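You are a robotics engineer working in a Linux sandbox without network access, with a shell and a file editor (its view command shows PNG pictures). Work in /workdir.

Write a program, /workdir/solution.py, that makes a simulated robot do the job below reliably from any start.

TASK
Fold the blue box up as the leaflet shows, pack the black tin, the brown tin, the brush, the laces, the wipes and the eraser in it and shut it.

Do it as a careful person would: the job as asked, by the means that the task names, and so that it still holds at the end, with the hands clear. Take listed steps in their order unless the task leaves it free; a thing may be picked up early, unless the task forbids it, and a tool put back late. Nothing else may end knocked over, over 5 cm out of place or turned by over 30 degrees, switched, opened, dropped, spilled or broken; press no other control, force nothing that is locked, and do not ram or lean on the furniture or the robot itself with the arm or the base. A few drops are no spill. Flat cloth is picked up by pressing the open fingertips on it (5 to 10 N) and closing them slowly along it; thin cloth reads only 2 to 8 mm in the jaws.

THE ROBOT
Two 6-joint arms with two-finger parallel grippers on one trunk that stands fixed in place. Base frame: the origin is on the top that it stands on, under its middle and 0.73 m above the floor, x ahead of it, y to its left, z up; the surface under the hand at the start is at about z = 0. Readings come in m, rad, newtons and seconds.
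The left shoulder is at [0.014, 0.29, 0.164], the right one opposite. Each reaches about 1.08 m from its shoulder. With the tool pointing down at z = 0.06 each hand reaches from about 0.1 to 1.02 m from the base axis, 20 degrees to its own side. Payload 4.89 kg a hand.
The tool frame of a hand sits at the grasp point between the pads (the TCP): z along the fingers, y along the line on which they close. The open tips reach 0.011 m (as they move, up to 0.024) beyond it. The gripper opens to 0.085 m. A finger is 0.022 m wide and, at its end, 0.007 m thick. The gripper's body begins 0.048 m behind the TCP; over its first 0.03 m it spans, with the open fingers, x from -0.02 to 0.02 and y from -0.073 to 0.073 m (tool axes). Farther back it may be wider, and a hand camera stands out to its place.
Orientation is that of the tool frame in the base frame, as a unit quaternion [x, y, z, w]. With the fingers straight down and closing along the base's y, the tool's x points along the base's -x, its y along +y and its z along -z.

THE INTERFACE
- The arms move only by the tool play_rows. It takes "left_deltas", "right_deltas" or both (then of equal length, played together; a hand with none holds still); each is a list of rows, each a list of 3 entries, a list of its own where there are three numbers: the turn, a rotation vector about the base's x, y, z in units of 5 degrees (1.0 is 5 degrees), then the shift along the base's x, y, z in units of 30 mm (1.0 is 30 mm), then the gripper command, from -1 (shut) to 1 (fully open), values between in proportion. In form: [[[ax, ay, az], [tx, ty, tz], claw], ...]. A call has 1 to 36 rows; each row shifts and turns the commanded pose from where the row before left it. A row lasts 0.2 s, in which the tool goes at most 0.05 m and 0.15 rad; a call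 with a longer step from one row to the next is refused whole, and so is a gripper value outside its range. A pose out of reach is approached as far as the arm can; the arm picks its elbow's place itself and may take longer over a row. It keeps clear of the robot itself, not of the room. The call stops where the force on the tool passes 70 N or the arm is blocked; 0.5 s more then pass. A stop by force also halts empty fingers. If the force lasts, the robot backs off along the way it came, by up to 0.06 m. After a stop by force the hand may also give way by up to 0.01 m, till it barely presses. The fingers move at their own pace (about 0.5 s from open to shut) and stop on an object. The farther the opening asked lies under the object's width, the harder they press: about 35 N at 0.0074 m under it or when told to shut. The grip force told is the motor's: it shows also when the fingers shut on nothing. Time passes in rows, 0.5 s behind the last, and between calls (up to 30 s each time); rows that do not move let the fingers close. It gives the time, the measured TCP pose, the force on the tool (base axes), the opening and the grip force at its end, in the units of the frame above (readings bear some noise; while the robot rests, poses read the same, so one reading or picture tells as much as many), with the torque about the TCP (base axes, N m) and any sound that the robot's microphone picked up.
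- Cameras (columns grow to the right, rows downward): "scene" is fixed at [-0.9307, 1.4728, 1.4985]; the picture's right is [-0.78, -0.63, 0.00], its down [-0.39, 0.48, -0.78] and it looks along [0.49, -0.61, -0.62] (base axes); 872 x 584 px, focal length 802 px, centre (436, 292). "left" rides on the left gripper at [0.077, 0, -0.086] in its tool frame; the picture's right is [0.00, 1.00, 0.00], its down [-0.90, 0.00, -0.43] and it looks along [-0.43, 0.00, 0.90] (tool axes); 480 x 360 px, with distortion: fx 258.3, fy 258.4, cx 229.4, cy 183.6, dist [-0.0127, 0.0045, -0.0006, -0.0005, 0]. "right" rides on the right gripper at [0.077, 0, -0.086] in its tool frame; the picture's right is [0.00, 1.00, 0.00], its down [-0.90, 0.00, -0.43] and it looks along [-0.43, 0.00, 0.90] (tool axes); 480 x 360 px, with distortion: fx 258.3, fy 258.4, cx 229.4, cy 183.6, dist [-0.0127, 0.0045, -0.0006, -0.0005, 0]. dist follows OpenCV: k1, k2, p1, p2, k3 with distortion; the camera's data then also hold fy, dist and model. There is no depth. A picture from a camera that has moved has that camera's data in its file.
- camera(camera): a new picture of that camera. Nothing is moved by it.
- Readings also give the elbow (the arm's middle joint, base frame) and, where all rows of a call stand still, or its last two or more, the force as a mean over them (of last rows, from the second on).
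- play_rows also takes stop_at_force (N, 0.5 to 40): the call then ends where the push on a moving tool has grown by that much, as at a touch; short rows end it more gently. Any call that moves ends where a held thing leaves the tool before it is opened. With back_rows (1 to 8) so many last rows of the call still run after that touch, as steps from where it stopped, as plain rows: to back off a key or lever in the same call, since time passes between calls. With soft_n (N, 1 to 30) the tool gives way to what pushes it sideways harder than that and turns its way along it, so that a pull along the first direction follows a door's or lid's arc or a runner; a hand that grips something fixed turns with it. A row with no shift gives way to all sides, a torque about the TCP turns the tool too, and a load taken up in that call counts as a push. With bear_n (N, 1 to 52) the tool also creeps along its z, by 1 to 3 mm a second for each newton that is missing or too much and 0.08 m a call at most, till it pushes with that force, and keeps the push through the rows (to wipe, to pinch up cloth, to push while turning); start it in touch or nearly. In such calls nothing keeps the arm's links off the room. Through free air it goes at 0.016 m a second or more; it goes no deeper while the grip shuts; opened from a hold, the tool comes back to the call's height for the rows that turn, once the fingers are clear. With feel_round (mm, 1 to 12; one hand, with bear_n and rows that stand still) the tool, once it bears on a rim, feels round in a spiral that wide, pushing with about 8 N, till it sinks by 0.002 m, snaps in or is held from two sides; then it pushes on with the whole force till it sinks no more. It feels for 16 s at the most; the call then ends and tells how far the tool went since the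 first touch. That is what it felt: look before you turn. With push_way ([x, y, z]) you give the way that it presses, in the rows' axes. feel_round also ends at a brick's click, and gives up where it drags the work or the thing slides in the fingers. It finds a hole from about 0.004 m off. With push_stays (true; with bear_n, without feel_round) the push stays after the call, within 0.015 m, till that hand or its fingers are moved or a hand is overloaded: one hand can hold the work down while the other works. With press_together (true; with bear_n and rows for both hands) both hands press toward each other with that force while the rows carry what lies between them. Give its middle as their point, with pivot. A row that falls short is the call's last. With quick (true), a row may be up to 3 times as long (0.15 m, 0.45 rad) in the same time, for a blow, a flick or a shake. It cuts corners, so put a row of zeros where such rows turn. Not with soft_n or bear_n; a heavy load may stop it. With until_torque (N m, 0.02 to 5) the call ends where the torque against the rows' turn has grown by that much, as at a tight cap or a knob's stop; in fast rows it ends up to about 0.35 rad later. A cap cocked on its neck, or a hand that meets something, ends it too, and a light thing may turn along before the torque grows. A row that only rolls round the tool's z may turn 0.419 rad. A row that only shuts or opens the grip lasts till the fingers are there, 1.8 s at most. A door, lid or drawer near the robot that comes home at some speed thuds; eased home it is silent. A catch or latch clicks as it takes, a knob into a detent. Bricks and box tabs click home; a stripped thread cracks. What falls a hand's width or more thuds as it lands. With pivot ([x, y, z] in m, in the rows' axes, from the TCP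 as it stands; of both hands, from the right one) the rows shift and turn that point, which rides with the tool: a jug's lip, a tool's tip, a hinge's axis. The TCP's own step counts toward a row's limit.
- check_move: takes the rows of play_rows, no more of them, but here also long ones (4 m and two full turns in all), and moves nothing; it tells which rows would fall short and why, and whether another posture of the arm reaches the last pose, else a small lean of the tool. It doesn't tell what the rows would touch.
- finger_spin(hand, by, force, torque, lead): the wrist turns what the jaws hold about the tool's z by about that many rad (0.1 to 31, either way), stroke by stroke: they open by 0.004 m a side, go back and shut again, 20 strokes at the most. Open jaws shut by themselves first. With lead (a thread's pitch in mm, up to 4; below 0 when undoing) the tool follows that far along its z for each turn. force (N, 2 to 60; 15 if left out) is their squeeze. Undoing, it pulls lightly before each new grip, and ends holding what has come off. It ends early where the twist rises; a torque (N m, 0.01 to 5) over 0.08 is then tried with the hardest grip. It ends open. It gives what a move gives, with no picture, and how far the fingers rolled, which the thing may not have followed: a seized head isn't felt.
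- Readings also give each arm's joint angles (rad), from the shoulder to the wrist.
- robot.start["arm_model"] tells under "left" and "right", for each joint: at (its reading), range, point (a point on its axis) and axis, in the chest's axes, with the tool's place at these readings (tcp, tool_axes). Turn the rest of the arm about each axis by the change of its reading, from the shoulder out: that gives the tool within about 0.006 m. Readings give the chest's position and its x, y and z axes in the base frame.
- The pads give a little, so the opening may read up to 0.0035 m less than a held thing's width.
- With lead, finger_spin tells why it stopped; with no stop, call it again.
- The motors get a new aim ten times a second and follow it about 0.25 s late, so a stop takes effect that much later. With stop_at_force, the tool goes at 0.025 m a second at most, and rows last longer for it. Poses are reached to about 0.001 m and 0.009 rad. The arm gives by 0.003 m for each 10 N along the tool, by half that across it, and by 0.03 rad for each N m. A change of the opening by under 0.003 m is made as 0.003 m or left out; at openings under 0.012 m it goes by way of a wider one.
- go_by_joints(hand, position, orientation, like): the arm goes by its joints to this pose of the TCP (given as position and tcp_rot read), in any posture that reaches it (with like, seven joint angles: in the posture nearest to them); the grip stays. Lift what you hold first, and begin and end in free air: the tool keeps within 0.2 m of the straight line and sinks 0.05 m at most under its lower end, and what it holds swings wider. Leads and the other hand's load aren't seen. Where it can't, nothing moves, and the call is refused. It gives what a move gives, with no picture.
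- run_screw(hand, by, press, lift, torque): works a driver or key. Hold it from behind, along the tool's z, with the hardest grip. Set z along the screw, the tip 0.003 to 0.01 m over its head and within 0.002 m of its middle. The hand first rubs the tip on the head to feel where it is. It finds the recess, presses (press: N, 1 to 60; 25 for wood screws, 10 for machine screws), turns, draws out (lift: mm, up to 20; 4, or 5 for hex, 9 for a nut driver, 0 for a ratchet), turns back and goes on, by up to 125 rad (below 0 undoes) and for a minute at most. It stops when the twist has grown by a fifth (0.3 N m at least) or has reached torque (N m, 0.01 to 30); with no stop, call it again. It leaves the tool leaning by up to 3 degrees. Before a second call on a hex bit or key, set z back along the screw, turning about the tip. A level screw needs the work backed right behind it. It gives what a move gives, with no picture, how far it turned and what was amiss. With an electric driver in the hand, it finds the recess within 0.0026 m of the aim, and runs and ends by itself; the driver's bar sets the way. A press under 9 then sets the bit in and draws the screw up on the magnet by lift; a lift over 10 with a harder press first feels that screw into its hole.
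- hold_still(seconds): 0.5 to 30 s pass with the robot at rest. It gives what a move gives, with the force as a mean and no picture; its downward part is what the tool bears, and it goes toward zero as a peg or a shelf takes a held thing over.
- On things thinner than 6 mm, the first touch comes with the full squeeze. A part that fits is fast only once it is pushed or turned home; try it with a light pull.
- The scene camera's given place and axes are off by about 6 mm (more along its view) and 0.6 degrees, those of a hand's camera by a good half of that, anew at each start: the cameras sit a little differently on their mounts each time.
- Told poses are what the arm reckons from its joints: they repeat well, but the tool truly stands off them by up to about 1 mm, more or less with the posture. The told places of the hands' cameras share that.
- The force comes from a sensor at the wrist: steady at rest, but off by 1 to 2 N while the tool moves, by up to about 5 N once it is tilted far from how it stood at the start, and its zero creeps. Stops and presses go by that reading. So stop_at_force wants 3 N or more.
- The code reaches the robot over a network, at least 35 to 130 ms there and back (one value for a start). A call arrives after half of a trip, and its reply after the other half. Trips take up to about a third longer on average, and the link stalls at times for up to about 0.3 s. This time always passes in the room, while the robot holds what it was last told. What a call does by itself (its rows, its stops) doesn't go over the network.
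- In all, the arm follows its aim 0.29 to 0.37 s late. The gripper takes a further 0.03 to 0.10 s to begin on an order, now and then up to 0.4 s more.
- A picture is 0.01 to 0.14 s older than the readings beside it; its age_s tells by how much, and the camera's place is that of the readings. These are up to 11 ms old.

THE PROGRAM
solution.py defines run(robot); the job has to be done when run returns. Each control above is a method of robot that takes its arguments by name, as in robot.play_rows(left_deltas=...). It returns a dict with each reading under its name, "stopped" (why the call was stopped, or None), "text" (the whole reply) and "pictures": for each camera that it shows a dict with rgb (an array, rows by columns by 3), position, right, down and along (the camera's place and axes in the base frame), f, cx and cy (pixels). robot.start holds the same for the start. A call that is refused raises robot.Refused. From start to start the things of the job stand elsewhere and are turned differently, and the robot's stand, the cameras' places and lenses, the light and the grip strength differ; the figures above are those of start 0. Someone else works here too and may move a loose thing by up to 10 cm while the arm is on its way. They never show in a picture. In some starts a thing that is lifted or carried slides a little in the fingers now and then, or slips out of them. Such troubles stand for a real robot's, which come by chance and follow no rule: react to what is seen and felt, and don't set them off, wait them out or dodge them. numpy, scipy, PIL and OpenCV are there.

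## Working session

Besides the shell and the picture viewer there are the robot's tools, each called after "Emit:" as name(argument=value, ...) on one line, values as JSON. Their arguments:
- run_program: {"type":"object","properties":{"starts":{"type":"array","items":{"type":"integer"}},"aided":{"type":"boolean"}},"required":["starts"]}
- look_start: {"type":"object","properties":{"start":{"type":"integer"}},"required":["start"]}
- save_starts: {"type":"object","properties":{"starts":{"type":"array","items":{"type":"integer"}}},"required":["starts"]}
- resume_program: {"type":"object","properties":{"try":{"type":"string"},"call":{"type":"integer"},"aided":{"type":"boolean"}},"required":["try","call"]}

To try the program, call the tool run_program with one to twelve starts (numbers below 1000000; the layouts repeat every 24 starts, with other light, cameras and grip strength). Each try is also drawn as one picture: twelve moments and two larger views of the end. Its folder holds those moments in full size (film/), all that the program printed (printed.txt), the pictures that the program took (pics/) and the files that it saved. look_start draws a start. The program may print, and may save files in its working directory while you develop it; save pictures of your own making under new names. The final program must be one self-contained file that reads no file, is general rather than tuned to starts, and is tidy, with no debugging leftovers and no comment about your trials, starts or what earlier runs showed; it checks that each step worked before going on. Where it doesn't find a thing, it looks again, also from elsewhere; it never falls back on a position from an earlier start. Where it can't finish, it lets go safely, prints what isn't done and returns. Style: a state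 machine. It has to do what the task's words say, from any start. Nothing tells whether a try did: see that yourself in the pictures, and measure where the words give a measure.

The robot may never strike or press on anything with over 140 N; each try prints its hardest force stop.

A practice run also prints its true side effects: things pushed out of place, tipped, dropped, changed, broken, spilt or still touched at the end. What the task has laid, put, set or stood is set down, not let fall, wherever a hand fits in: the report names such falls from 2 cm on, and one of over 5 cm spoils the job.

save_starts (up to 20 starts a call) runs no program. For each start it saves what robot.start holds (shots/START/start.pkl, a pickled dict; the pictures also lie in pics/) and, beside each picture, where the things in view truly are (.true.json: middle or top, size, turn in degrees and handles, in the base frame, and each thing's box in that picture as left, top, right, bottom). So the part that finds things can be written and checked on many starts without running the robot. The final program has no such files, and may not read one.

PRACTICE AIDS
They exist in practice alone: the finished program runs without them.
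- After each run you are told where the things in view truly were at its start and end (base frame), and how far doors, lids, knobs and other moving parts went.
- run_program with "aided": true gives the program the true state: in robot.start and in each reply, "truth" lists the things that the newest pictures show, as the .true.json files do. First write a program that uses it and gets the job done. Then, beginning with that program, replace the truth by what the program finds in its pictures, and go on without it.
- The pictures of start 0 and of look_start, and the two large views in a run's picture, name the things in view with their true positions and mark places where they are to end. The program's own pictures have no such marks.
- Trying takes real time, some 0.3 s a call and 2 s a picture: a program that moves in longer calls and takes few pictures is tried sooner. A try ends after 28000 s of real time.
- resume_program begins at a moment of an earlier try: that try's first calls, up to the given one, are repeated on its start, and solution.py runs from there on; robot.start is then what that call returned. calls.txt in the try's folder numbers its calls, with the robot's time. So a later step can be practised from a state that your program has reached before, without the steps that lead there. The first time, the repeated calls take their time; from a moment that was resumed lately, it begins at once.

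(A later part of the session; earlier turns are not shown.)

Emit:
run_program(starts=[6,15,18,19,1,21,12,3,4,10], aided=true)

```text
start 6: the program ran to its end; ended at 1403 s after 769 calls; force stops 0; side effects: none; picture: runs/070_start6/film.png
truly, at the start (base frame, m): blue box middle [0.156, 0.175, 0.002], turned -1.0 degrees; black tin middle [0.035, -0.136, 0.011], turned -90.0 degrees; brown tin middle [0.24, -0.32, 0.011], turned -28.0 degrees; brush middle [0.126, -0.299, 0.012], turned -20.0 degrees; laces middle [0.365, -0.105, 0.009], turned -35.0 degrees; wipes middle [0.175, -0.162, 0.01], turned -161.0 degrees; eraser middle [0.269, -0.21, 0.009], turned 75.0 degrees; leaflet middle [0.434, 0.273, 0.133], turned -85.0 degrees; blue box right side middle [0.289, 0.172, 0.002], turned to 0.0 degrees (shut 90.0, open 0.0); leaflet middle [0.644, -0.88, 0.133], turned -90.0 degrees
truly, at the end (base frame, m): blue box wall top middle [0.222, -0.174, 0.055], turned to 85.4 degrees (shut 90.0, open 0.0); blue box front wall middle [0.222, -0.178, 0.028], turned to 89.5 degrees (shut 90.0, open 0.0); blue box inner wall middle [0.222, -0.171, 0.029], turned to 93.8 degrees (shut 90.0, open 0.0); blue box lid flap middle [0.222, -0.166, 0.031], turned to 86.8 degrees (shut 90.0, open 0.0); leaflet middle [0.434, 0.273, 0.133], turned -85.0 degrees; blue box lid middle [0.222, -0.084, 0.054], turned to 92.9 degrees (shut 90.0, open 0.0); blue box right lid wing middle [0.323, -0.087, 0.033], turned to 91.4 degrees (shut 90.0, open 0.0); blue box right side middle [0.329, -0.091, 0.028], turned to 89.5 degrees (shut 90.0, open 0.0); blue box left lid wing middle [0.119, -0.087, 0.033], turned to 89.0 degrees (shut 90.0,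 open 0.0); blue box left side middle [0.115, -0.091, 0.028], turned to 89.4 degrees (shut 90.0, open 0.0); blue box back wall middle [0.222, -0.003, 0.028], turned to 87.6 degrees (shut 90.0, open 0.0); finished boot middle [0.637, -0.46, 0.045], turned -82.0 degrees
truly, parts that move: blue box right side turns from 90 (shut) to 0 (open) degrees: 0 at the start, 0 to 134.3 on the way, 89.5 at the end; blue box right back ear turns from 90 (shut) to 0 (open) degrees: 0 at the start, -0.3 to 144.8 on the way, 89.5 at the end; blue box right front ear turns from 90 (shut) to 0 (open) degrees: -0 at the start, -0.3 to 145.3 on the way, 89.6 at the end; blue box inner wall turns from 90 (shut) to 0 (open) degrees: -0 at the start, -0 to 127.4 on the way, 93.8 at the end; blue box wall top turns from 90 (shut) to 0 (open) degrees: -0 at the start, -2.6 to 95 on the way, 85.4 at the end; blue box front wall turns from 90 (shut) to 0 (open) degrees: -0 at the start, -0.1 to 91.4 on the way, 89.5 at the end; blue box left side turns from 90 (shut) to 0 (open) degrees: 0 at the start, 0 to 128.5 on the way, 89.4 at the end; blue box left front ear turns from 90 (shut) to 0 (open) degrees: -0 at the start, -0 to 149.2 on the way, 89.6 at the end
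park (brush): the box seems to have moved
park (brush): the box seems to have moved
The box is folded, packed and shut.

start 15: the program ran to its end; ended at 1422 s after 803 calls; force stops 1, the hardest at 70 N; side effects: none; picture: runs/070_start15/film.png
truly, at the start (base frame, m): blue box middle [0.206, 0.27, 0.002], turned -4.0 degrees; black tin middle [0.289, -0.062, 0.011], turned 68.0 degrees; blue box inside top [0.207, 0.272, 0.003], turned -4.0 degrees; brown tin middle [0.125, -0.227, 0.011], turned 161.0 degrees; brush middle [0.026, -0.238, 0.012], turned 141.0 degrees; laces middle [0.059, -0.136, 0.009], turned -98.0 degrees; wipes middle [0.241, -0.169, 0.01], turned -127.0 degrees; eraser middle [0.111, -0.022, 0.009], turned -143.0 degrees; leaflet middle [0.467, 0.27, 0.133], turned -90.0 degrees; finished boot middle [0.637, -0.36, 0.045], turned -82.0 degrees; blue box right side middle [0.339, 0.26, 0.002], turned to 0.0 degrees (shut 90.0, open 0.0); blue box right front ear middle [0.331, 0.148, 0.002], turned to -0.0 degrees (shut 90.0, open 0.0); blue box right back ear middle [0.347, 0.373, 0.002], turned to 0.0 degrees (shut 90.0, open 0.0)
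truly, at the end (base frame, m): blue box wall top middle [0.22, -0.175, 0.055], turned to 80.9 degrees (shut 90.0, open 0.0); blue box front wall middle [0.22, -0.179, 0.028], turned to 89.5 degrees (shut 90.0, open 0.0); blue box inner wall middle [0.22, -0.172, 0.03], turned to 98.2 degrees (shut 90.0, open 0.0); blue box lid flap middle [0.22, -0.167, 0.029], turned to 86.5 degrees (shut 90.0, open 0.0); leaflet middle [0.468, 0.27, 0.133], turned -90.0 degrees; blue box lid middle [0.221, -0.085, 0.053], turned to 93.3 degrees (shut 90.0, open 0.0); blue box right lid wing middle [0.322, -0.089, 0.032], turned to 92.6 degrees (shut 90.0, open 0.0); blue box right side middle [0.328, -0.093, 0.028], turned to 89.5 degrees (shut 90.0, open 0.0); blue box left lid wing middle [0.119, -0.087, 0.032], turned to 90.5 degrees (shut 90.0, open 0.0); blue box left side middle [0.114, -0.091, 0.028], turned to 89.5 degrees (shut 90.0, open 0.0); blue box back wall middle [0.222, -0.004, 0.028], turned to 87.7 degrees (shut 90.0, open 0.0); finished boot middle [0.637, -0.36, 0.045], turned -82.0 degrees
truly, parts that move: blue box right side turns from 90 (shut) to 0 (open) degrees: 0 at the start, 0 to 134.6 on the way, 89.5 at the end; blue box right front ear turns from 90 (shut) to 0 (open) degrees: -0 at the start, -0.7 to 144 on the way, 89.6 at the end; blue box right back ear turns from 90 (shut) to 0 (open) degrees: 0 at the start, -0.7 to 142.9 on the way, 89.6 at the end; blue box front wall turns from 90 (shut) to 0 (open) degrees: -0 at the start, -0.1 to 90.8 on the way, 89.5 at the end; blue box wall top turns from 90 (shut) to 0 (open) degrees: -0 at the start, -2.7 to 89.8 on the way, 80.9 at the end; blue box left front ear turns from 90 (shut) to 0 (open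) degrees: -0 at the start, -0.1 to 148.1 on the way, 89.6 at the end; blue box inner wall turns from 90 (shut) to 0 (open) degrees: -0 at the start, -0 to 127.4 on the way, 98.2 at the end; blue box left side turns from 90 (shut) to 0 (open) degrees: 0 at the start, 0 to 132 on the way, 89.5 at the end
park (brush): the box seems to have moved
fold (near side): stopped in row 6 (right hand): the force on the tool passed its limit at 70 N (the readings are from after the stop); the commanded 
The box is folded, packed and shut.

start 18: the program ran to its end; ended at 1403 s after 833 calls; force stops 0; side effects: brush was let fall 3 cm into its place; picture: runs/070_start18/film.png
truly, at the start (base frame, m): blue box middle [0.242, 0.04, 0.002], turned 37.0 degrees; black tin middle [0.408, -0.196, 0.011], turned -154.0 degrees; blue box inside top [0.241, 0.042, 0.003], turned 37.0 degrees; brown tin middle [0.071, -0.149, 0.011], turned 161.0 degrees; brush middle [0.068, -0.26, 0.012], turned 166.0 degrees; laces middle [0.225, -0.412, 0.009], turned 156.0 degrees; wipes middle [0.196, -0.212, 0.01], turned -170.0 degrees; eraser middle [0.348, -0.369, 0.009], turned 58.0 degrees; leaflet middle [0.599, -0.01, 0.133], turned -83.0 degrees; finished boot middle [0.637, -0.51, 0.045], turned -82.0 degrees; blue box right front ear middle [0.416, 0.031, 0.002], turned to -0.0 degrees (shut 90.0, open 0.0); blue box inner wall middle [0.347, -0.097, 0.002], turned to -0.0 degrees (shut 90.0, open 0.0); blue box wall top middle [0.329, -0.074, 0.002], turned to -0.0 degrees (shut 90.0, open 0.0); blue box right side middle [0.348, 0.121, 0.002], turned to 0.0 degrees (shut 90.0, open 0.0); blue box front wall middle [0.311, -0.05, 0.002], turned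 to -0.0 degrees (shut 90.0, open 0.0)
truly, at the end (base frame, m): blue box middle [0.22, -0.09, 0.002], turned 0.0 degrees; black tin middle [0.155, -0.06, 0.014], turned -155.0 degrees; blue box inside top [0.22, -0.088, 0.003], turned 0.0 degrees; brown tin middle [0.26, -0.127, 0.014], turned -110.0 degrees; brush middle [0.455, -0.332, 0.016], turned -96.0 degrees; laces middle [0.225, -0.412, 0.009], turned 156.0 degrees; wipes middle [0.319, -0.48, 0.01], turned 135.0 degrees; eraser middle [0.348, -0.369, 0.009], turned 58.0 degrees; blue box right back ear middle [0.297, -0.004, 0.028], turned to 84.9 degrees (shut 90.0, open 0.0); blue box right side middle [0.326, -0.09, 0.028], turned to 89.6 degrees (shut 90.0, open 0.0); blue box wall top middle [0.219, -0.173, 0.055], turned to 89.1 degrees (shut 90.0, open 0.0); blue box inner wall middle [0.219, -0.169, 0.029], turned to 90.2 degrees (shut 90.0, open 0.0); blue box front wall middle [0.219, -0.177, 0.028], turned to 89.5 degrees (shut 90.0, open 0.0); blue box left back ear middle [0.143, -0.006, 0.028], turned to 89.1 degrees (shut 90.0, open 0.0); blue box back wall middle [0.22, 0.024, 0.002], turned to 0.0 degrees (shut 90.0, open 0.0); blue box left side middle [0.113, -0.089, 0.028], turned to 89.6 degrees (shut 90.0, open 0.0)
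truly, parts that move: blue box right front ear turns from 90 (shut) to 0 (open) degrees: -0 at the start, -2.3 to 144 on the way, 89.6 at the end; blue box inner wall turns from 90 (shut) to 0 (open) degrees: -0 at the start, -0 to 127.2 on the way, 90.2 at the end; blue box wall top turns from 90 (shut) to 0 (open) degrees: -0 at the start, -2.6 to 94.9 on the way, 89.1 at the end; blue box right side turns from 90 (shut) to 0 (open) degrees: 0 at the start, 0 to 135.6 on the way, 89.6 at the end; blue box front wall turns from 90 (shut) to 0 (open) degrees: -0 at the start, -0.1 to 91.2 on the way, 89.5 at the end; blue box right back ear turns from 90 (shut) to 0 (open) degrees: 0 at the start, -2.3 to 144.7 on the way, 84.9 at the end; blue box left front ear turns from 90 (shut) to 0 (open) degrees: -0 at the start, -0.2 to 150.1 on the way, 89.6 at the end; blue box left side turns from 90 (shut) to 0 (open) degrees: 0 at the start, 0 to 134.2 on the way, 89.6 at the end
park (brush): the box seems to have moved
pack (brush): stopped in row 1 (right hand): the held thing left the tool; the commanded pose is now the measured one
recover (brush): an item is not found
recover (brush): an item is not found
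recover (brush): an item is not found
recover (brush): an item is not found
Not done: brush, laces, wipes, eraser, lid

start 19: the program ran to its end; ended at 1475 s after 822 calls; force stops 1, the hardest at 70 N; side effects: none; picture: runs/070_start19/film.png
truly, at the start (base frame, m): blue box middle [0.071, 0.211, 0.002], turned 28.0 degrees; black tin middle [0.2, -0.03, 0.011], turned 47.0 degrees; blue box inside top [0.07, 0.213, 0.003], turned 28.0 degrees; brown tin middle [0.193, -0.137, 0.011], turned -76.0 degrees; brush middle [0.303, -0.213, 0.012], turned -94.0 degrees; wipes middle [0.094, -0.278, 0.01], turned -143.0 degrees; eraser middle [0.258, -0.117, 0.009], turned 87.0 degrees; leaflet middle [0.494, 0.213, 0.133], turned -95.0 degrees; leaflet middle [0.594, -0.83, 0.133], turned -90.0 degrees
truly, at the end (base frame, m): blue box wall top middle [0.218, -0.177, 0.055], turned to 86.6 degrees (shut 90.0, open 0.0); blue box front wall middle [0.218, -0.18, 0.028], turned to 89.5 degrees (shut 90.0, open 0.0); blue box lid flap middle [0.218, -0.169, 0.03], turned to 86.5 degrees (shut 90.0, open 0.0); blue box lid middle [0.218, -0.086, 0.053], turned to 93.3 degrees (shut 90.0, open 0.0); blue box right lid wing middle [0.319, -0.089, 0.032], turned to 92.3 degrees (shut 90.0, open 0.0); blue box right side middle [0.325, -0.093, 0.028], turned to 89.5 degrees (shut 90.0, open 0.0); leaflet middle [0.494, 0.213, 0.133], turned -95.0 degrees; blue box left lid wing middle [0.116, -0.089, 0.032], turned to 90.5 degrees (shut 90.0, open 0.0); blue box left side middle [0.111, -0.093, 0.028], turned to 89.4 degrees (shut 90.0, open 0.0); blue box back wall middle [0.218, -0.006, 0.028], turned to 87.7 degrees (shut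 90.0, open 0.0); finished boot middle [0.587, -0.41, 0.045], turned -82.0 degrees
truly, parts that move: blue box right front ear turns from 90 (shut) to 0 (open) degrees: -0 at the start, -0.4 to 145.1 on the way, 89.6 at the end; blue box inner wall turns from 90 (shut) to 0 (open) degrees: -0 at the start, -0 to 125.8 on the way, 92.7 at the end; blue box front wall turns from 90 (shut) to 0 (open) degrees: -0 at the start, -0.1 to 90.5 on the way, 89.5 at the end; blue box wall top turns from 90 (shut) to 0 (open) degrees: -0 at the start, -1.3 to 95 on the way, 86.6 at the end; blue box right side turns from 90 (shut) to 0 (open) degrees: 0 at the start, 0 to 134.1 on the way, 89.5 at the end; blue box left front ear turns from 90 (shut) to 0 (open) degrees: -0 at the start, -0.1 to 147.2 on the way, 89.6 at the end; blue box left side turns from 90 (shut) to 0 (open) degrees: 0 at the start, 0 to 132.1 on the way, 89.4 at the end; blue box back wall turns from 90 (shut) to 0 (open) degrees: -0 at the start, -0.3 to 87.9 on the way, 87.7 at the end
park (laces): the box seems to have moved
park (laces): the laces is not seen where it was set down
fold (near wing): stopped in row 6 (left hand): the force on the tool passed its limit at 70 N (the readings are from after the stop); the commanded p
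The box is folded, packed and shut.

start 1: the program ran to its end; ended at 634 s after 334 calls; force stops 1, the hardest at 70 N; side effects: none; picture: runs/070_start1/film.png
truly, at the start (base frame, m): blue box middle [0.233, -0.122, 0.002], turned -172.0 degrees; black tin middle [0.279, 0.171, 0.011], turned -30.0 degrees; blue box inside top [0.233, -0.124, 0.003], turned -172.0 degrees; brown tin middle [0.19, 0.247, 0.011], turned 170.0 degrees; brush middle [0.269, 0.328, 0.012], turned 156.0 degrees; laces middle [0.019, 0.128, 0.009], turned 82.0 degrees; wipes middle [0.153, 0.163, 0.01], turned -164.0 degrees; eraser middle [0.381, 0.14, 0.009], turned -50.0 degrees; blue box left front ear middle [0.349, 0.007, 0.002], turned to -0.0 degrees (shut 90.0, open 0.0); blue box left side middle [0.365, -0.104, 0.002], turned to 0.0 degrees (shut 90.0, open 0.0); blue box left back ear middle [0.38, -0.216, 0.002], turned to 0.0 degrees (shut 90.0, open 0.0); blue box front wall middle [0.218, -0.01, 0.002], turned to -0.0 degrees (shut 90.0, open 0.0); blue box wall top middle [0.214, 0.02, 0.002], turned to -0.0 degrees (shut 90.0, open 0.0); blue box inner wall middle [0.21, 0.049, 0.002], turned to -0.0 degrees (shut 90.0, open 0.0); blue box back wall middle [0.248, -0.234, 0.002], turned to -0.0 degrees (shut 90.0, open 0.0)
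truly, at the end (base frame, m): blue box middle [0.241, -0.123, 0.002], turned -172.0 degrees; black tin middle [0.365, 0.405, 0.011], turned -29.0 degrees; blue box inside top [0.241, -0.125, 0.003], turned -172.0 degrees; brown tin middle [0.19, 0.247, 0.011], turned 170.0 degrees; brush middle [0.269, 0.328, 0.012], turned 156.0 degrees; laces middle [0.019, 0.128, 0.009], turned 82.0 degrees; wipes middle [0.365, 0.495, 0.01], turned 180.0 degrees; eraser middle [0.381, 0.14, 0.009], turned -50.0 degrees; blue box lid middle [0.27, -0.342, 0.002], turned to -0.1 degrees (shut 90.0, open 0.0); blue box left back ear middle [0.366, -0.22, 0.028], turned to -0.2 degrees (shut 90.0, open 0.0); blue box back wall middle [0.256, -0.235, 0.002], turned to 0.1 degrees (shut 90.0, open 0.0); blue box left lid wing middle [0.392, -0.329, 0.002], turned to 0.0 degrees (shut 90.0, open 0.0); blue box right lid wing middle [0.149, -0.362, 0.002], turned to 0.0 degrees (shut 90.0, open 0.0); blue box lid flap middle [0.284, -0.445, 0.002], turned to -0.0 degrees (shut 90.0, open 0.0); blue box right back ear middle [0.125, -0.252, 0.007], turned to 0.1 degrees (shut 90.0, open 0.0); blue box left side middle [0.351, -0.108, 0.028], turned to 78.9 degrees (shut 90.0, open 0.0)
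truly, parts that move: blue box left front ear turns from 90 (shut) to 0 (open) degrees: -0 at the start, -0.2 to -0 on the way, -0.2 at the end; blue box left side turns from 90 (shut) to 0 (open) degrees: 0 at the start, 0 to 134.3 on the way, 78.9 at the end; blue box left back ear turns from 90 (shut) to 0 (open) degrees: 0 at the start, -0.3 to 0 on the way, -0.2 at the end; blue box front wall turns from 90 (shut) to 0 (open) degrees: -0 at the start, -0 to 0.3 on the way, 0.3 at the end; blue box wall top turns from 90 (shut) to 0 (open) degrees: -0 at the start, -0 to -0 on the way, -0 at the end; blue box inner wall turns from 90 (shut) to 0 (open) degrees: -0 at the start, -0 to -0 on the way, -0 at the end; blue box back wall turns from 90 (shut) to 0 (open) degrees: -0 at the start, -0 to 0.1 on the way, 0.1 at the end; blue box left lid wing turns from 90 (shut) to 0 (open) degrees: 0 at the start, 0 to 0 on the way, 0 at the end
fold (near side): stopped in row 7 (left hand): the force on the tool passed its limit at 70 N (the readings are from after the stop); the commanded p
slide (far back ear): the hands have no room
slide (far back ear): the hands have no room
slide (far back ear): the hands have no room
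slide (far back ear): the hands have no room
slide (far back ear): the hands have no room
slide (far back ear): the hands have no room
Not done: far back ear, far front ear, near back ear, near front ear, inner wall, front wall, tabs, far wing, near wing, flap, black tin, brown tin, brush, lace

start 21: the program ran to its end; ended at 489 s after 289 calls; force stops 0; side effects: none; picture: runs/070_start21/film.png
truly, at the start (base frame, m): blue box middle [0.162, -0.181, 0.002], turned 180.0 degrees; black tin middle [0.205, 0.118, 0.011], turned 99.0 degrees; blue box inside top [0.162, -0.183, 0.003], turned 180.0 degrees; brown tin middle [-0.003, 0.111, 0.011], turned 39.0 degrees; brush middle [0.087, 0.097, 0.012], turned 89.0 degrees; laces middle [0.203, 0.328, 0.009], turned -27.0 degrees; wipes middle [-0.006, 0.265, 0.01], turned -140.0 degrees; eraser middle [0.165, 0.243, 0.009], turned -23.0 degrees; blue box left front ear middle [0.295, -0.069, 0.002], turned to -0.0 degrees (shut 90.0, open 0.0); blue box left side middle [0.295, -0.182, 0.002], turned to 0.0 degrees (shut 90.0, open 0.0); blue box inner wall middle [0.162, -0.009, 0.002], turned to -0.0 degrees (shut 90.0, open 0.0); blue box wall top middle [0.162, -0.038, 0.002], turned to -0.0 degrees (shut 90.0, open 0.0); blue box front wall middle [0.162, -0.068, 0.002], turned to -0.0 degrees (shut 90.0, open 0.0)
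truly, at the end (base frame, m): blue box middle [0.162, -0.181, 0.002], turned 180.0 degrees; blue box inside top [0.162, -0.183, 0.003], turned 180.0 degrees; brown tin middle [-0.003, 0.111, 0.011], turned 39.0 degrees; laces middle [0.203, 0.328, 0.009], turned -27.0 degrees; wipes middle [-0.007, 0.266, 0.01], turned -140.0 degrees; blue box left back ear middle [0.294, -0.294, 0.002], turned to 0.0 degrees (shut 90.0, open 0.0); blue box left lid wing middle [0.284, -0.406, 0.002], turned to 0.0 degrees (shut 90.0, open 0.0); blue box back wall middle [0.161, -0.294, 0.002], turned to -0.0 degrees (shut 90.0, open 0.0); blue box inner wall middle [0.162, -0.009, 0.002], turned to -0.0 degrees (shut 90.0, open 0.0); blue box left side middle [0.295, -0.182, 0.002], turned to 0.0 degrees (shut 90.0, open 0.0); blue box lid middle [0.161, -0.402, 0.002], turned to 0.0 degrees (shut 90.0, open 0.0); blue box wall top middle [0.162, -0.038, 0.002], turned to -0.0 degrees (shut 90.0, open 0.0); blue box right front ear middle [0.029, -0.068, 0.002], turned to -0.0 degrees (shut 90.0, open 0.0); blue box front wall middle [0.162, -0.068, 0.002], turned to -0.0 degrees (shut 90.0, open 0.0); blue box lid flap middle [0.161, -0.506, 0.002], turned to 0.0 degrees (shut 90.0, open 0.0); blue box left front ear middle [0.295, -0.069, 0.002], turned to -0.0 degrees (shut 90.0, open 0.0)
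truly, parts that move: blue box left front ear turns from 90 (shut) to 0 (open) degrees: -0 at the start, -0 to -0 on the way, -0 at the end; blue box left side turns from 90 (shut) to 0 (open) degrees: 0 at the start, 0 to 0 on the way, 0 at the end; blue box inner wall turns from 90 (shut) to 0 (open) degrees: -0 at the start, -0 to -0 on the way, -0 at the end; blue box wall top turns from 90 (shut) to 0 (open) degrees: -0 at the start, -0 to -0 on the way, -0 at the end; blue box front wall turns from 90 (shut) to 0 (open) degrees: -0 at the start, -0 to -0 on the way, -0 at the end; blue box left back ear turns from 90 (shut) to 0 (open) degrees: 0 at the start, 0 to 0 on the way, 0 at the end; blue box right side turns from 90 (shut) to 0 (open) degrees: 0 at the start, 0 to 0 on the way, 0 at the end; blue box right front ear turns from 90 (shut) to 0 (open) degrees: -0 at the start, -0 to -0 on the way, -0 at the end
park (wipes): the wipes is out of reach
park (wipes): a pose was out of reach
park (wipes): the wipes is out of reach
park (wipes): the wipes is out of reach
park (wipes): the wipes is out of reach
park (wipes): the wipes is out of reach
Not done: far side, near side, far back ear, far front ear, near back ear, near front ear, inner wall, front wall, tabs, far wing, near wing, flap, black tin, b

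start 12: the program ran to its end; ended at 769 s after 383 calls; force stops 1, the hardest at 70 N; side effects: none; picture: runs/070_start12/film.png
truly, at the start (base frame, m): blue box middle [0.153, 0.222, 0.002], turned 10.0 degrees; black tin middle [0.191, -0.249, 0.011], turned 104.0 degrees; blue box inside top [0.152, 0.224, 0.003], turned 10.0 degrees; brown tin middle [0.222, -0.036, 0.011], turned 23.0 degrees; brush middle [0.395, -0.119, 0.012], turned -66.0 degrees; laces middle [0.094, -0.055, 0.009], turned -126.0 degrees; wipes middle [0.321, -0.014, 0.01], turned -115.0 degrees; leaflet middle [0.573, 0.177, 0.133], turned -73.0 degrees; finished boot middle [0.637, -0.41, 0.045], turned -82.0 degrees; blue box right back ear middle [0.264, 0.356, 0.002], turned to 0.0 degrees (shut 90.0, open 0.0); blue box right lid wing middle [0.235, 0.465, 0.002], turned to 0.0 degrees (shut 90.0, open 0.0); blue box front wall middle [0.172, 0.111, 0.002], turned to -0.0 degrees (shut 90.0, open 0.0); blue box back wall middle [0.133, 0.334, 0.002], turned to -0.0 degrees (shut 90.0, open 0.0); blue box wall top middle [0.177, 0.081, 0.002], turned to -0.0 degrees (shut 90.0, open 0.0)
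truly, at the end (base frame, m): blue box middle [0.159, 0.224, 0.002], turned 10.0 degrees; black tin middle [0.273, -0.404, 0.011], turned 104.0 degrees; blue box inside top [0.158, 0.226, 0.003], turned 10.0 degrees; brown tin middle [0.365, -0.405, 0.011], turned 23.0 degrees; brush middle [0.366, -0.329, 0.012], turned 1.0 degrees; laces middle [0.363, -0.48, 0.009], turned 0.0 degrees; wipes middle [0.365, -0.255, 0.01], turned -179.0 degrees; eraser middle [0.29, -0.54, 0.009], turned 1.0 degrees; blue box right back ear middle [0.25, 0.354, 0.028], turned to -0.0 degrees (shut 90.0, open 0.0); blue box right side middle [0.269, 0.244, 0.028], turned to 78.7 degrees (shut 90.0, open 0.0); blue box back wall middle [0.139, 0.336, 0.002], turned to -0.0 degrees (shut 90.0, open 0.0); blue box right front ear middle [0.288, 0.133, 0.028], turned to -0.0 degrees (shut 90.0, open 0.0); blue box right lid wing middle [0.241, 0.467, 0.002], turned to 0.0 degrees (shut 90.0, open 0.0); blue box lid middle [0.121, 0.442, 0.002], turned to 0.0 degrees (shut 90.0, open 0.0); finished boot middle [0.637, -0.41, 0.045], turned -82.0 degrees; blue box front wall middle [0.178, 0.113, 0.002], turned to 0.0 degrees (shut 90.0, open 0.0)
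truly, parts that move: blue box right back ear turns from 90 (shut) to 0 (open) degrees: 0 at the start, 0 to 0 on the way, -0 at the end; blue box right lid wing turns from 90 (shut) to 0 (open) degrees: 0 at the start, 0 to 0 on the way, 0 at the end; blue box front wall turns from 90 (shut) to 0 (open) degrees: -0 at the start, -0 to -0 on the way, 0 at the end; blue box back wall turns from 90 (shut) to 0 (open) degrees: -0 at the start, -0 to -0 on the way, -0 at the end; blue box wall top turns from 90 (shut) to 0 (open) degrees: -0 at the start, -0 to -0 on the way, 0 at the end; blue box right front ear turns from 90 (shut) to 0 (open) degrees: -0 at the start, -0 to -0 on the way, -0 at the end; blue box right side turns from 90 (shut) to 0 (open) degrees: 0 at the start, 0 to 134 on the way, 78.7 at the end; blue box inner wall turns from 90 (shut) to 0 (open) degrees: -0 at the start, -0 to -0 on the way, -0 at the end
fold (near side): stopped in row 7 (right hand): the force on the tool passed its limit at 70 N (the readings are from after the stop); the commanded 
slide (far back ear): the hands have no room
slide (far back ear): the hands have no room
slide (far back ear): the hands have no room
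slide (far back ear): the hands have no room
slide (far back ear): the hands have no room
slide (far back ear): the hands have no room
Not done: far back ear, far front ear, near back ear, near front ear, inner wall, front wall, tabs, far wing, near wing, flap, black tin, brown tin, brush, lace

start 3: the program ran to its end; ended at 1842 s after 981 calls; force stops 1, the hardest at 70 N; side effects: none; picture: runs/070_start3/film.png
truly, at the start (base frame, m): blue box middle [0.104, 0.184, 0.002], turned -8.0 degrees; black tin middle [0.074, -0.107, 0.011], turned 138.0 degrees; blue box inside top [0.104, 0.185, 0.003], turned -8.0 degrees; brown tin middle [0.043, -0.225, 0.011], turned -31.0 degrees; brush middle [0.239, -0.119, 0.012], turned -162.0 degrees; wipes middle [0.267, -0.026, 0.01], turned -78.0 degrees; leaflet middle [0.462, 0.26, 0.133], turned -98.0 degrees; finished boot middle [0.637, -0.36, 0.045], turned -82.0 degrees; leaflet middle [0.644, -0.78, 0.133], turned -90.0 degrees; blue box right front ear middle [0.22, 0.054, 0.002], turned to -0.0 degrees (shut 90.0, open 0.0); blue box right side middle [0.236, 0.166, 0.002], turned to 0.0 degrees (shut 90.0, open 0.0)
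truly, at the end (base frame, m): blue box wall top middle [0.219, -0.175, 0.055], turned to 85.7 degrees (shut 90.0, open 0.0); blue box front wall middle [0.219, -0.178, 0.028], turned to 89.5 degrees (shut 90.0, open 0.0); blue box inner wall middle [0.219, -0.171, 0.029], turned to 93.5 degrees (shut 90.0, open 0.0); blue box lid flap middle [0.219, -0.166, 0.03], turned to 86.4 degrees (shut 90.0, open 0.0); leaflet middle [0.462, 0.26, 0.133], turned -98.0 degrees; blue box lid middle [0.219, -0.084, 0.053], turned to 93.3 degrees (shut 90.0, open 0.0); blue box right lid wing middle [0.32, -0.087, 0.032], turned to 93.0 degrees (shut 90.0, open 0.0); blue box right side middle [0.326, -0.091, 0.028], turned to 89.5 degrees (shut 90.0, open 0.0); blue box left lid wing middle [0.118, -0.087, 0.032], turned to 90.6 degrees (shut 90.0, open 0.0); blue box left side middle [0.113, -0.091, 0.028], turned to 89.5 degrees (shut 90.0, open 0.0); blue box back wall middle [0.22, -0.003, 0.028], turned to 87.7 degrees (shut 90.0, open 0.0); finished boot middle [0.637, -0.36, 0.045], turned -82.0 degrees
truly, parts that move: blue box right front ear turns from 90 (shut) to 0 (open) degrees: -0 at the start, -2.9 to 145.6 on the way, 89.6 at the end; blue box right side turns from 90 (shut) to 0 (open) degrees: 0 at the start, 0 to 136 on the way, 89.5 at the end; blue box right back ear turns from 90 (shut) to 0 (open) degrees: 0 at the start, -2.9 to 145 on the way, 89.5 at the end; blue box inner wall turns from 90 (shut) to 0 (open) degrees: -0 at the start, -0 to 126.9 on the way, 93.5 at the end; blue box wall top turns from 90 (shut) to 0 (open) degrees: -0 at the start, -2.6 to 94.9 on the way, 85.7 at the end; blue box front wall turns from 90 (shut) to 0 (open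) degrees: -0 at the start, -0.1 to 90.6 on the way, 89.5 at the end; blue box back wall turns from 90 (shut) to 0 (open) degrees: -0 at the start, -0.3 to 87.7 on the way, 87.7 at the end; blue box left side turns from 90 (shut) to 0 (open) degrees: 0 at the start, 0 to 133.1 on the way, 89.5 at the end
park (brush): stopped in row 7 (right hand): the force on the tool changed by as much as was asked; the commanded pose now lies on the row's line, as 
park (brush): the brush seems to have moved
park (eraser): something lies under the eraser
park (eraser): something lies under the eraser
check (near side): the fold has not stayed
fold (inner wall): stopped in row 6 (right hand): the force on the tool passed its limit at 70 N (the readings are from after the stop); the commanded
pack (black tin): the black tin seems to have moved
The box is folded, packed and shut.

start 4: the program ran to its end; ended at 1226 s after 674 calls; force stops 0; side effects: none; picture: runs/070_start4/film.png
truly, at the start (base frame, m): blue box middle [0.128, 0.231, 0.002], turned 14.0 degrees; black tin middle [0.181, -0.053, 0.011], turned -160.0 degrees; brown tin middle [0.355, 0.066, 0.011], turned -156.0 degrees; brush middle [0.09, -0.074, 0.012], turned -78.0 degrees; laces middle [0.026, -0.193, 0.009], turned -35.0 degrees; wipes middle [0.279, -0.067, 0.01], turned -164.0 degrees; eraser middle [0.193, -0.154, 0.009], turned -116.0 degrees; leaflet middle [0.451, 0.359, 0.133], turned -83.0 degrees; finished boot middle [0.637, -0.36, 0.045], turned -82.0 degrees
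truly, at the end (base frame, m): blue box wall top middle [0.218, -0.174, 0.055], turned to 86.0 degrees (shut 90.0, open 0.0); blue box front wall middle [0.218, -0.178, 0.028], turned to 89.5 degrees (shut 90.0, open 0.0); blue box inner wall middle [0.218, -0.171, 0.029], turned to 93.4 degrees (shut 90.0, open 0.0); blue box lid flap middle [0.218, -0.166, 0.03], turned to 86.3 degrees (shut 90.0, open 0.0); leaflet middle [0.451, 0.359, 0.133], turned -83.0 degrees; blue box lid middle [0.218, -0.084, 0.053], turned to 93.3 degrees (shut 90.0, open 0.0); blue box right lid wing middle [0.319, -0.086, 0.032], turned to 92.2 degrees (shut 90.0, open 0.0); blue box right side middle [0.324, -0.09, 0.028], turned to 89.4 degrees (shut 90.0, open 0.0); blue box left lid wing middle [0.116, -0.087, 0.032], turned to 91.4 degrees (shut 90.0, open 0.0); blue box left side middle [0.111, -0.091, 0.028], turned to 89.4 degrees (shut 90.0, open 0.0); blue box back wall middle [0.217, -0.003, 0.028], turned to 87.7 degrees (shut 90.0, open 0.0); finished boot middle [0.637, -0.36, 0.045], turned -82.0 degrees
truly, parts that move: blue box right side turns from 90 (shut) to 0 (open) degrees: 0 at the start, 0 to 134.6 on the way, 89.4 at the end; blue box right front ear turns from 90 (shut) to 0 (open) degrees: -0 at the start, -0.7 to 145.6 on the way, 89.6 at the end; blue box inner wall turns from 90 (shut) to 0 (open) degrees: -0 at the start, -0 to 127.9 on the way, 93.4 at the end; blue box front wall turns from 90 (shut) to 0 (open) degrees: -0 at the start, -0.2 to 91.9 on the way, 89.5 at the end; blue box wall top turns from 90 (shut) to 0 (open) degrees: -0 at the start, -2.6 to 94.4 on the way, 86 at the end; blue box left front ear turns from 90 (shut) to 0 (open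) degrees: -0 at the start, -0 to 152.1 on the way, 89.6 at the end; blue box left side turns from 90 (shut) to 0 (open) degrees: 0 at the start, 0 to 133 on the way, 89.4 at the end; blue box back wall turns from 90 (shut) to 0 (open) degrees: -0 at the start, -0.3 to 87.7 on the way, 87.7 at the end
The box is folded, packed and shut.

start 10: the program ran to its end; ended at 1319 s after 697 calls; force stops 0; side effects: none; picture: runs/070_start10/film.png
truly, at the start (base frame, m): blue box middle [0.161, 0.227, 0.002], turned -23.0 degrees; black tin middle [0.096, -0.03, 0.011], turned -118.0 degrees; blue box inside top [0.162, 0.228, 0.003], turned -23.0 degrees; brown tin middle [0.286, -0.197, 0.011], turned 37.0 degrees; brush middle [0.087, -0.136, 0.012], turned -178.0 degrees; laces middle [0.223, -0.051, 0.009], turned 98.0 degrees; wipes middle [0.192, -0.148, 0.01], turned 36.0 degrees; eraser middle [0.406, -0.102, 0.009], turned 126.0 degrees; leaflet middle [0.493, 0.163, 0.133], turned -88.0 degrees; finished boot middle [0.637, -0.36, 0.045], turned -82.0 degrees; blue box right back ear middle [0.328, 0.279, 0.002], turned to 0.0 degrees (shut 90.0, open 0.0); blue box right side middle [0.284, 0.175, 0.002], turned to 0.0 degrees (shut 90.0, open 0.0); blue box right lid wing middle [0.362, 0.386, 0.002], turned to 0.0 degrees (shut 90.0, open 0.0); blue box right front ear middle [0.24, 0.071, 0.002], turned to -0.0 degrees (shut 90.0, open 0.0)
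truly, at the end (base frame, m): blue box middle [0.219, -0.092, 0.002], turned 0.0 degrees; blue box wall top middle [0.219, -0.175, 0.055], turned to 85.6 degrees (shut 90.0, open 0.0); blue box front wall middle [0.219, -0.178, 0.028], turned to 89.5 degrees (shut 90.0, open 0.0); blue box inner wall middle [0.219, -0.171, 0.029], turned to 93.6 degrees (shut 90.0, open 0.0); blue box lid flap middle [0.219, -0.167, 0.03], turned to 86.6 degrees (shut 90.0, open 0.0); blue box lid middle [0.219, -0.085, 0.053], turned to 93.1 degrees (shut 90.0, open 0.0); blue box right lid wing middle [0.32, -0.087, 0.033], turned to 93.4 degrees (shut 90.0, open 0.0); blue box right side middle [0.326, -0.091, 0.028], turned to 89.5 degrees (shut 90.0, open 0.0); leaflet middle [0.493, 0.163, 0.133], turned -88.0 degrees; blue box left lid wing middle [0.117, -0.088, 0.033], turned to 90.7 degrees (shut 90.0, open 0.0); blue box left side middle [0.112, -0.092, 0.028], turned to 89.4 degrees (shut 90.0, open 0.0); blue box back wall middle [0.218, -0.004, 0.028], turned to 87.7 degrees (shut 90.0, open 0.0); finished boot middle [0.637, -0.36, 0.045], turned -82.0 degrees
truly, parts that move: blue box right back ear turns from 90 (shut) to 0 (open) degrees: 0 at the start, -0.6 to 145.3 on the way, 89.5 at the end; blue box right side turns from 90 (shut) to 0 (open) degrees: 0 at the start, 0 to 134.5 on the way, 89.5 at the end; blue box right lid wing turns from 90 (shut) to 0 (open) degrees: 0 at the start, 0 to 158.4 on the way, 93.4 at the end; blue box right front ear turns from 90 (shut) to 0 (open) degrees: -0 at the start, -0.6 to 144.9 on the way, 89.6 at the end; blue box front wall turns from 90 (shut) to 0 (open) degrees: -0 at the start, -0.1 to 90.6 on the way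, 89.5 at the end; blue box wall top turns from 90 (shut) to 0 (open) degrees: -0 at the start, -0 to 95 on the way, 85.6 at the end; blue box inner wall turns from 90 (shut) to 0 (open) degrees: -0 at the start, -0.6 to 127 on the way, 93.6 at the end; blue box left front ear turns from 90 (shut) to 0 (open) degrees: -0 at the start, -0.1 to 151 on the way, 89.6 at the end
The box is folded, packed and shut.
```

```bash
cd /workdir; for s in 15 19 1 12 3; do echo "== $s"; grep -n -B7 -A3 "passed its limit" runs/070_start$s/trace.txt | head -12 | cut -c1-260; done
```

```text
== 15
199-   257 prise 3 A(37 110 7.0 y9 l3 w0) d(-0.0 0.3 -0.2) F(1 -0 1) w0.0 B*(250 144 -9.0 y189 l10 w60) d(0.0 0.9 12.8) F(-7 -3 34) w62.3 
200-   258 prise 6 A(37 110 -1.5 y9 l3 w0) d(0.4 -0.6 1.7) F(-0 2 6) w0.0 B*(250 144 -9.0 y189 l10 w60) d(0.1 0.9 12.8) F(-7 -3 34) w62.3 
201-   259 prise 5 A(48 112 0.8 y9 l3 w0) d(-2.7 -1.5 -0.0) F(-9 -0 0) w0.0 B*(250 144 -9.0 y189 l10 w60) d(1.8 1.1 12.8) F(-4 -3 33) w62.3 
202-   260 prise 8 A(59 114 29.4 y9 l3 w0) d(-3.9 -1.0 0.6) F(-12 1 2) w0.0 B*(250 144 -9.0 y189 l10 w60) d(2.8 1.5 12.7) F(0 -2 32) w62.3 LS:34 box 204 138 2 
203-   261 prise  A*(59 114 29.4 y9 l3 w0) d(-3.6 -1.0 0.7) F(-11 0 2) w0.0 B*(250 144 -9.0 y189 l10 w60) d(3.1 1.5 12.7) F(1 -2 32) w62.3 
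204-   262 prise 7 A(37 110 4.0 y9 l3 w0) d(0.1 -1.0 0.1) F(1 0 1) w0.0 B*(250 144 -9.0 y189 l10 w60) d(3.2 1.5 12.7) F(1 -2 32) w62.3 LS:13 
205-   263 fold_pane 7 A(84 118 38.2 y9 l0 w0) d(-27.1 -4.8 -9.1) F(1 -1 0) w0.0 box 207 139 2 
206:      ! left joints allow a turn about the tool's z of: [4.363, -1.745] / stops so far: 1, the hardest at 70 N / stopped in row 6 (right hand): the force on the tool passed its limit at 70 N (the readings are from after the stop); the commanded pose is now
207:fold (near side): stopped in row 6 (right hand): the force on the tool passed its limit at 70 N (the readings are from after the stop); the commanded pose is now the measured one
208-[263 t486] recover near side
209-   264 let_go_al  
210-   265 let_go_al 8 A(57 113 140.0 y9 l1 w0) d(-0.6 0.0 0.7) F(1 0 0) w0.0 
== 19
448-   565 travel 32 A(-8 128 100.0 y15 l3 w0) d(-0.2 -0.7 -0.3) F(0 1 -1) w0.0 
449-   567 travel 19 B(179 177 100.0 y195 l10 w60) d(1.2 -0.4 -0.2) F(0 -1 -1) w60.0 
450-    glance apart 1.4 share 0.92
451-   570 hold_down 3 B(179 177 15.0 y195 l10 w60) d(0.1 0.1 -0.1) F(0 -1 -1) w60.0 
452-   571 hold_down 5 B(179 177 -9.0 y195 l10 w60) d(-0.4 0.7 11.7) F(-7 -7 30) w63.2 
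453-   572 prise 3 A(-8 128 7.0 y15 l3 w0) d(0.3 0.5 0.8) F(1 0 -1) w0.0 B*(179 177 -9.0 y195 l10 w60) d(-0.4 0.7 11.7) F(-7 -7 30) w63.2 
454-   573 prise 6 A(-8 128 -1.5 y15 l3 w0) d(0.2 -1.1 1.4) F(0 1 -1) w0.0 B*(179 177 -9.0 y195 l10 w60) d(-0.1 1.0 13.2) F(0 -1 5) w59.2 
455:      ! left joints allow a turn about the tool's z of: [4.538, -1.396] / stops so far: 1, the hardest at 70 N / stopped in row 6 (left hand): the force on the tool passed its limit at 70 N (the readings are from after the stop); the commanded pose is now 
456:fold (near wing): stopped in row 6 (left hand): the force on the tool passed its limit at 70 N (the readings are from after the stop); the commanded pose is now the measured one
457-[573 t1046] recover near wing
458-   574 let_go_al  B*(179 178 4.2 y194 l9 w60) d(0.1 -0.0 0.1) F(0 -1 4) w59.2 
459-   575 let_go_al 10 A(-6 127 140.0 y14 l3 w0) d(-0.2 0.5 0.2) F(0 -0 -1) w0.0 B*(179 178 4.2 y194 l9 w60) d(0.0 0.0 0.0) F(0 -1 5) w59.2 
== 1
73-   99 prise 3 A(68 144 7.0 y-8 l3 w0) d(-0.3 -0.2 0.0) F(0 0 0) w0.0 B*(282 115 -9.0 y172 l10 w60) d(-0.6 1.4 11.7) F(-8 -1 32) w63.6 
74-   100 prise 6 A(68 144 -1.5 y-8 l3 w0) d(0.4 0.2 1.3) F(-2 1 5) w0.0 B*(282 115 -9.0 y172 l10 w60) d(-0.5 1.4 11.7) F(-7 -1 32) w63.6 
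75-   101 prise 6 A(80 142 0.4 y-8 l3 w0) d(-3.1 1.4 -0.2) F(-12 3 3) w0.0 B*(282 115 -9.0 y172 l10 w60) d(1.5 1.5 11.5) F(-2 -2 30) w63.6 box 235 122 2 
76-   102 prise 8 A(91 141 29.1 y-8 l3 w0) d(-4.3 2.0 -0.6) F(-16 4 5) w0.0 B*(282 115 -9.0 y172 l10 w60) d(3.1 1.5 11.6) F(2 -3 29) w63.6 RS:32 
77-   103 prise  A*(91 141 29.1 y-8 l3 w0) d(-4.0 1.9 -0.5) F(-15 4 5) w0.0 B*(282 115 -9.0 y172 l10 w60) d(3.4 1.5 11.6) F(3 -3 29) w63.6 box 237 122 2 
78-   104 prise 7 A(68 144 4.0 y-8 l3 w0) d(0.0 0.5 0.3) F(0 0 1) w0.0 B*(282 115 -9.0 y172 l10 w60) d(3.4 1.5 11.6) F(3 -2 29) w63.6 RS:13 
79-   105 fold_pane 7 A(116 137 38.2 y-8 l0 w0) d(-27.3 5.0 -8.7) F(0 1 0) w0.0 B*(282 115 -9.0 y172 l10 w60) d(4.6 1.7 13.1) F(-1 -0 5) w59.2 box 240 122 2 
80:      ! right joints allow a turn about the tool's z of: [2.094, -3.84] / stops so far: 1, the hardest at 70 N / stopped in row 7 (left hand): the force on the tool passed its limit at 70 N (the readings are from after the stop); the commanded pose is now t
81:fold (near side): stopped in row 7 (left hand): the force on the tool passed its limit at 70 N (the readings are from after the stop); the commanded pose is now the measured one
82-[105 t195] recover near side
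83-   106 let_go_al  B*(287 116 4.1 y172 l9 w60) d(-0.0 0.0 0.0) F(-0 0 5) w59.2 
84-   107 let_go_al 8 A(90 142 140.0 y-8 l2 w0) d(0.2 0.6 0.1) F(-0 1 0) w0.0 B*(287 116 4.1 y172 l9 w60) d(0.0 0.0 0.0) F(-1 -0 5) w59.2 
== 12
113-   145 prise 3 A(-3 139 7.0 y10 l3 w0) d(-0.3 0.8 -0.0) F(0 -0 0) w0.0 B*(210 176 -9.0 y190 l10 w60) d(0.5 1.5 11.6) F(-4 -2 28) w63.6 
114-   146 prise 6 A(-3 139 -1.5 y10 l3 w0) d(0.6 -0.1 1.5) F(-0 1 4) w0.0 B*(210 176 -9.0 y190 l10 w60) d(0.5 1.5 11.6) F(-4 -3 28) w63.6 
115-   147 prise 5 A(9 141 0.6 y10 l3 w0) d(-3.1 -0.5 0.1) F(-12 -1 2) w0.0 B*(210 176 -9.0 y190 l10 w60) d(2.0 1.8 11.6) F(0 -1 27) w63.6 
116-   148 prise 8 A(20 143 29.2 y10 l3 w0) d(-4.1 -1.1 0.5) F(-15 -1 4) w0.0 B*(210 176 -9.0 y190 l10 w60) d(3.3 1.9 11.7) F(4 -1 26) w63.6 LS:33 box 155 223 2 
117-   149 prise  A*(20 143 29.2 y10 l3 w0) d(-3.9 -1.1 0.6) F(-15 -1 4) w0.0 B*(210 176 -9.0 y190 l10 w60) d(3.5 1.9 11.6) F(4 -0 26) w63.6 
118-   150 prise 7 A(-3 139 4.0 y10 l3 w0) d(0.1 -0.6 0.3) F(-0 -0 0) w0.0 B*(210 176 -9.0 y190 l10 w60) d(3.5 1.9 11.6) F(4 -0 27) w63.6 LS:13 
119-   151 fold_pane 7 A(45 148 38.2 y10 l0 w0) d(-27.2 -4.5 -8.2) F(0 -1 0) w0.0 B*(210 176 -9.0 y190 l10 w60) d(4.0 1.9 13.1) F(-1 -1 6) w60.5 box 158 224 2 
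120:      ! left joints allow a turn about the tool's z of: [4.363, -1.571] / stops so far: 1, the hardest at 70 N / stopped in row 7 (right hand): the force on the tool passed its limit at 70 N (the readings are from after the stop); the commanded pose is now
121:fold (near side): stopped in row 7 (right hand): the force on the tool passed its limit at 70 N (the readings are from after the stop); the commanded pose is now the measured one
122-[151 t300] recover near side
123-   152 let_go_al  B*(214 178 4.1 y189 l9 w60) d(0.1 -0.1 0.0) F(-0 0 4) w60.0 
124-   153 let_go_al 8 A(18 143 140.0 y10 l1 w0) d(-0.2 -0.3 0.2) F(0 -0 -0) w0.0 B*(214 177 4.1 y189 l9 w60) d(0.1 0.0 0.0) F(-1 -0 4) w60.0 
== 3
412-   529 travel 10 B(223 -186 100.0 y97 l3 w0) d(0.1 -0.1 0.2) F(-1 1 -0) w0.0 
413-   531 travel 14 A(198 31 100.0 y-83 l10 w60) d(-0.2 -0.2 -0.0) F(-1 -0 0) w60.3 
414-    glance apart 1.1 share 0.85
415-   534 hold_down 3 A(198 31 15.0 y-83 l10 w60) d(0.2 -0.2 -0.0) F(-0 -1 0) w60.3 
416-   535 hold_down 5 A(198 31 -9.0 y-83 l10 w60) d(0.8 -0.0 12.2) F(-3 5 35) w62.4 
417-   536 prise 3 A*(198 31 -9.0 y-83 l10 w60) d(0.8 -0.1 12.2) F(-3 5 35) w62.4 B(223 -186 7.0 y97 l3 w0) d(-0.1 0.6 0.3) F(-0 0 -1) w0.0 
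418-   537 prise 6 A*(198 31 -9.0 y-83 l10 w60) d(0.8 -0.1 13.6) F(-2 0 5) w59.2 B(223 -186 -1.5 y97 l3 w0) d(-0.0 0.3 1.7) F(-0 0 -0) w0.0 
419:      ! right joints allow a turn about the tool's z of: [4.189, -1.745] / stops so far: 1, the hardest at 70 N / stopped in row 6 (right hand): the force on the tool passed its limit at 70 N (the readings are from after the stop); the commanded pose is no
420:fold (inner wall): stopped in row 6 (right hand): the force on the tool passed its limit at 70 N (the readings are from after the stop); the commanded pose is now the measured one
421-[537 t1022] recover inner wall
422-   538 let_go_al  A*(199 31 4.6 y-83 l10 w60) d(-0.0 0.0 0.0) F(-1 0 5) w58.8 
423-   539 let_go_al 10 A(198 36 140.0 y-83 l10 w60) d(-0.1 0.0 -1.7) F(-0 -0 -0) w58.8 
```

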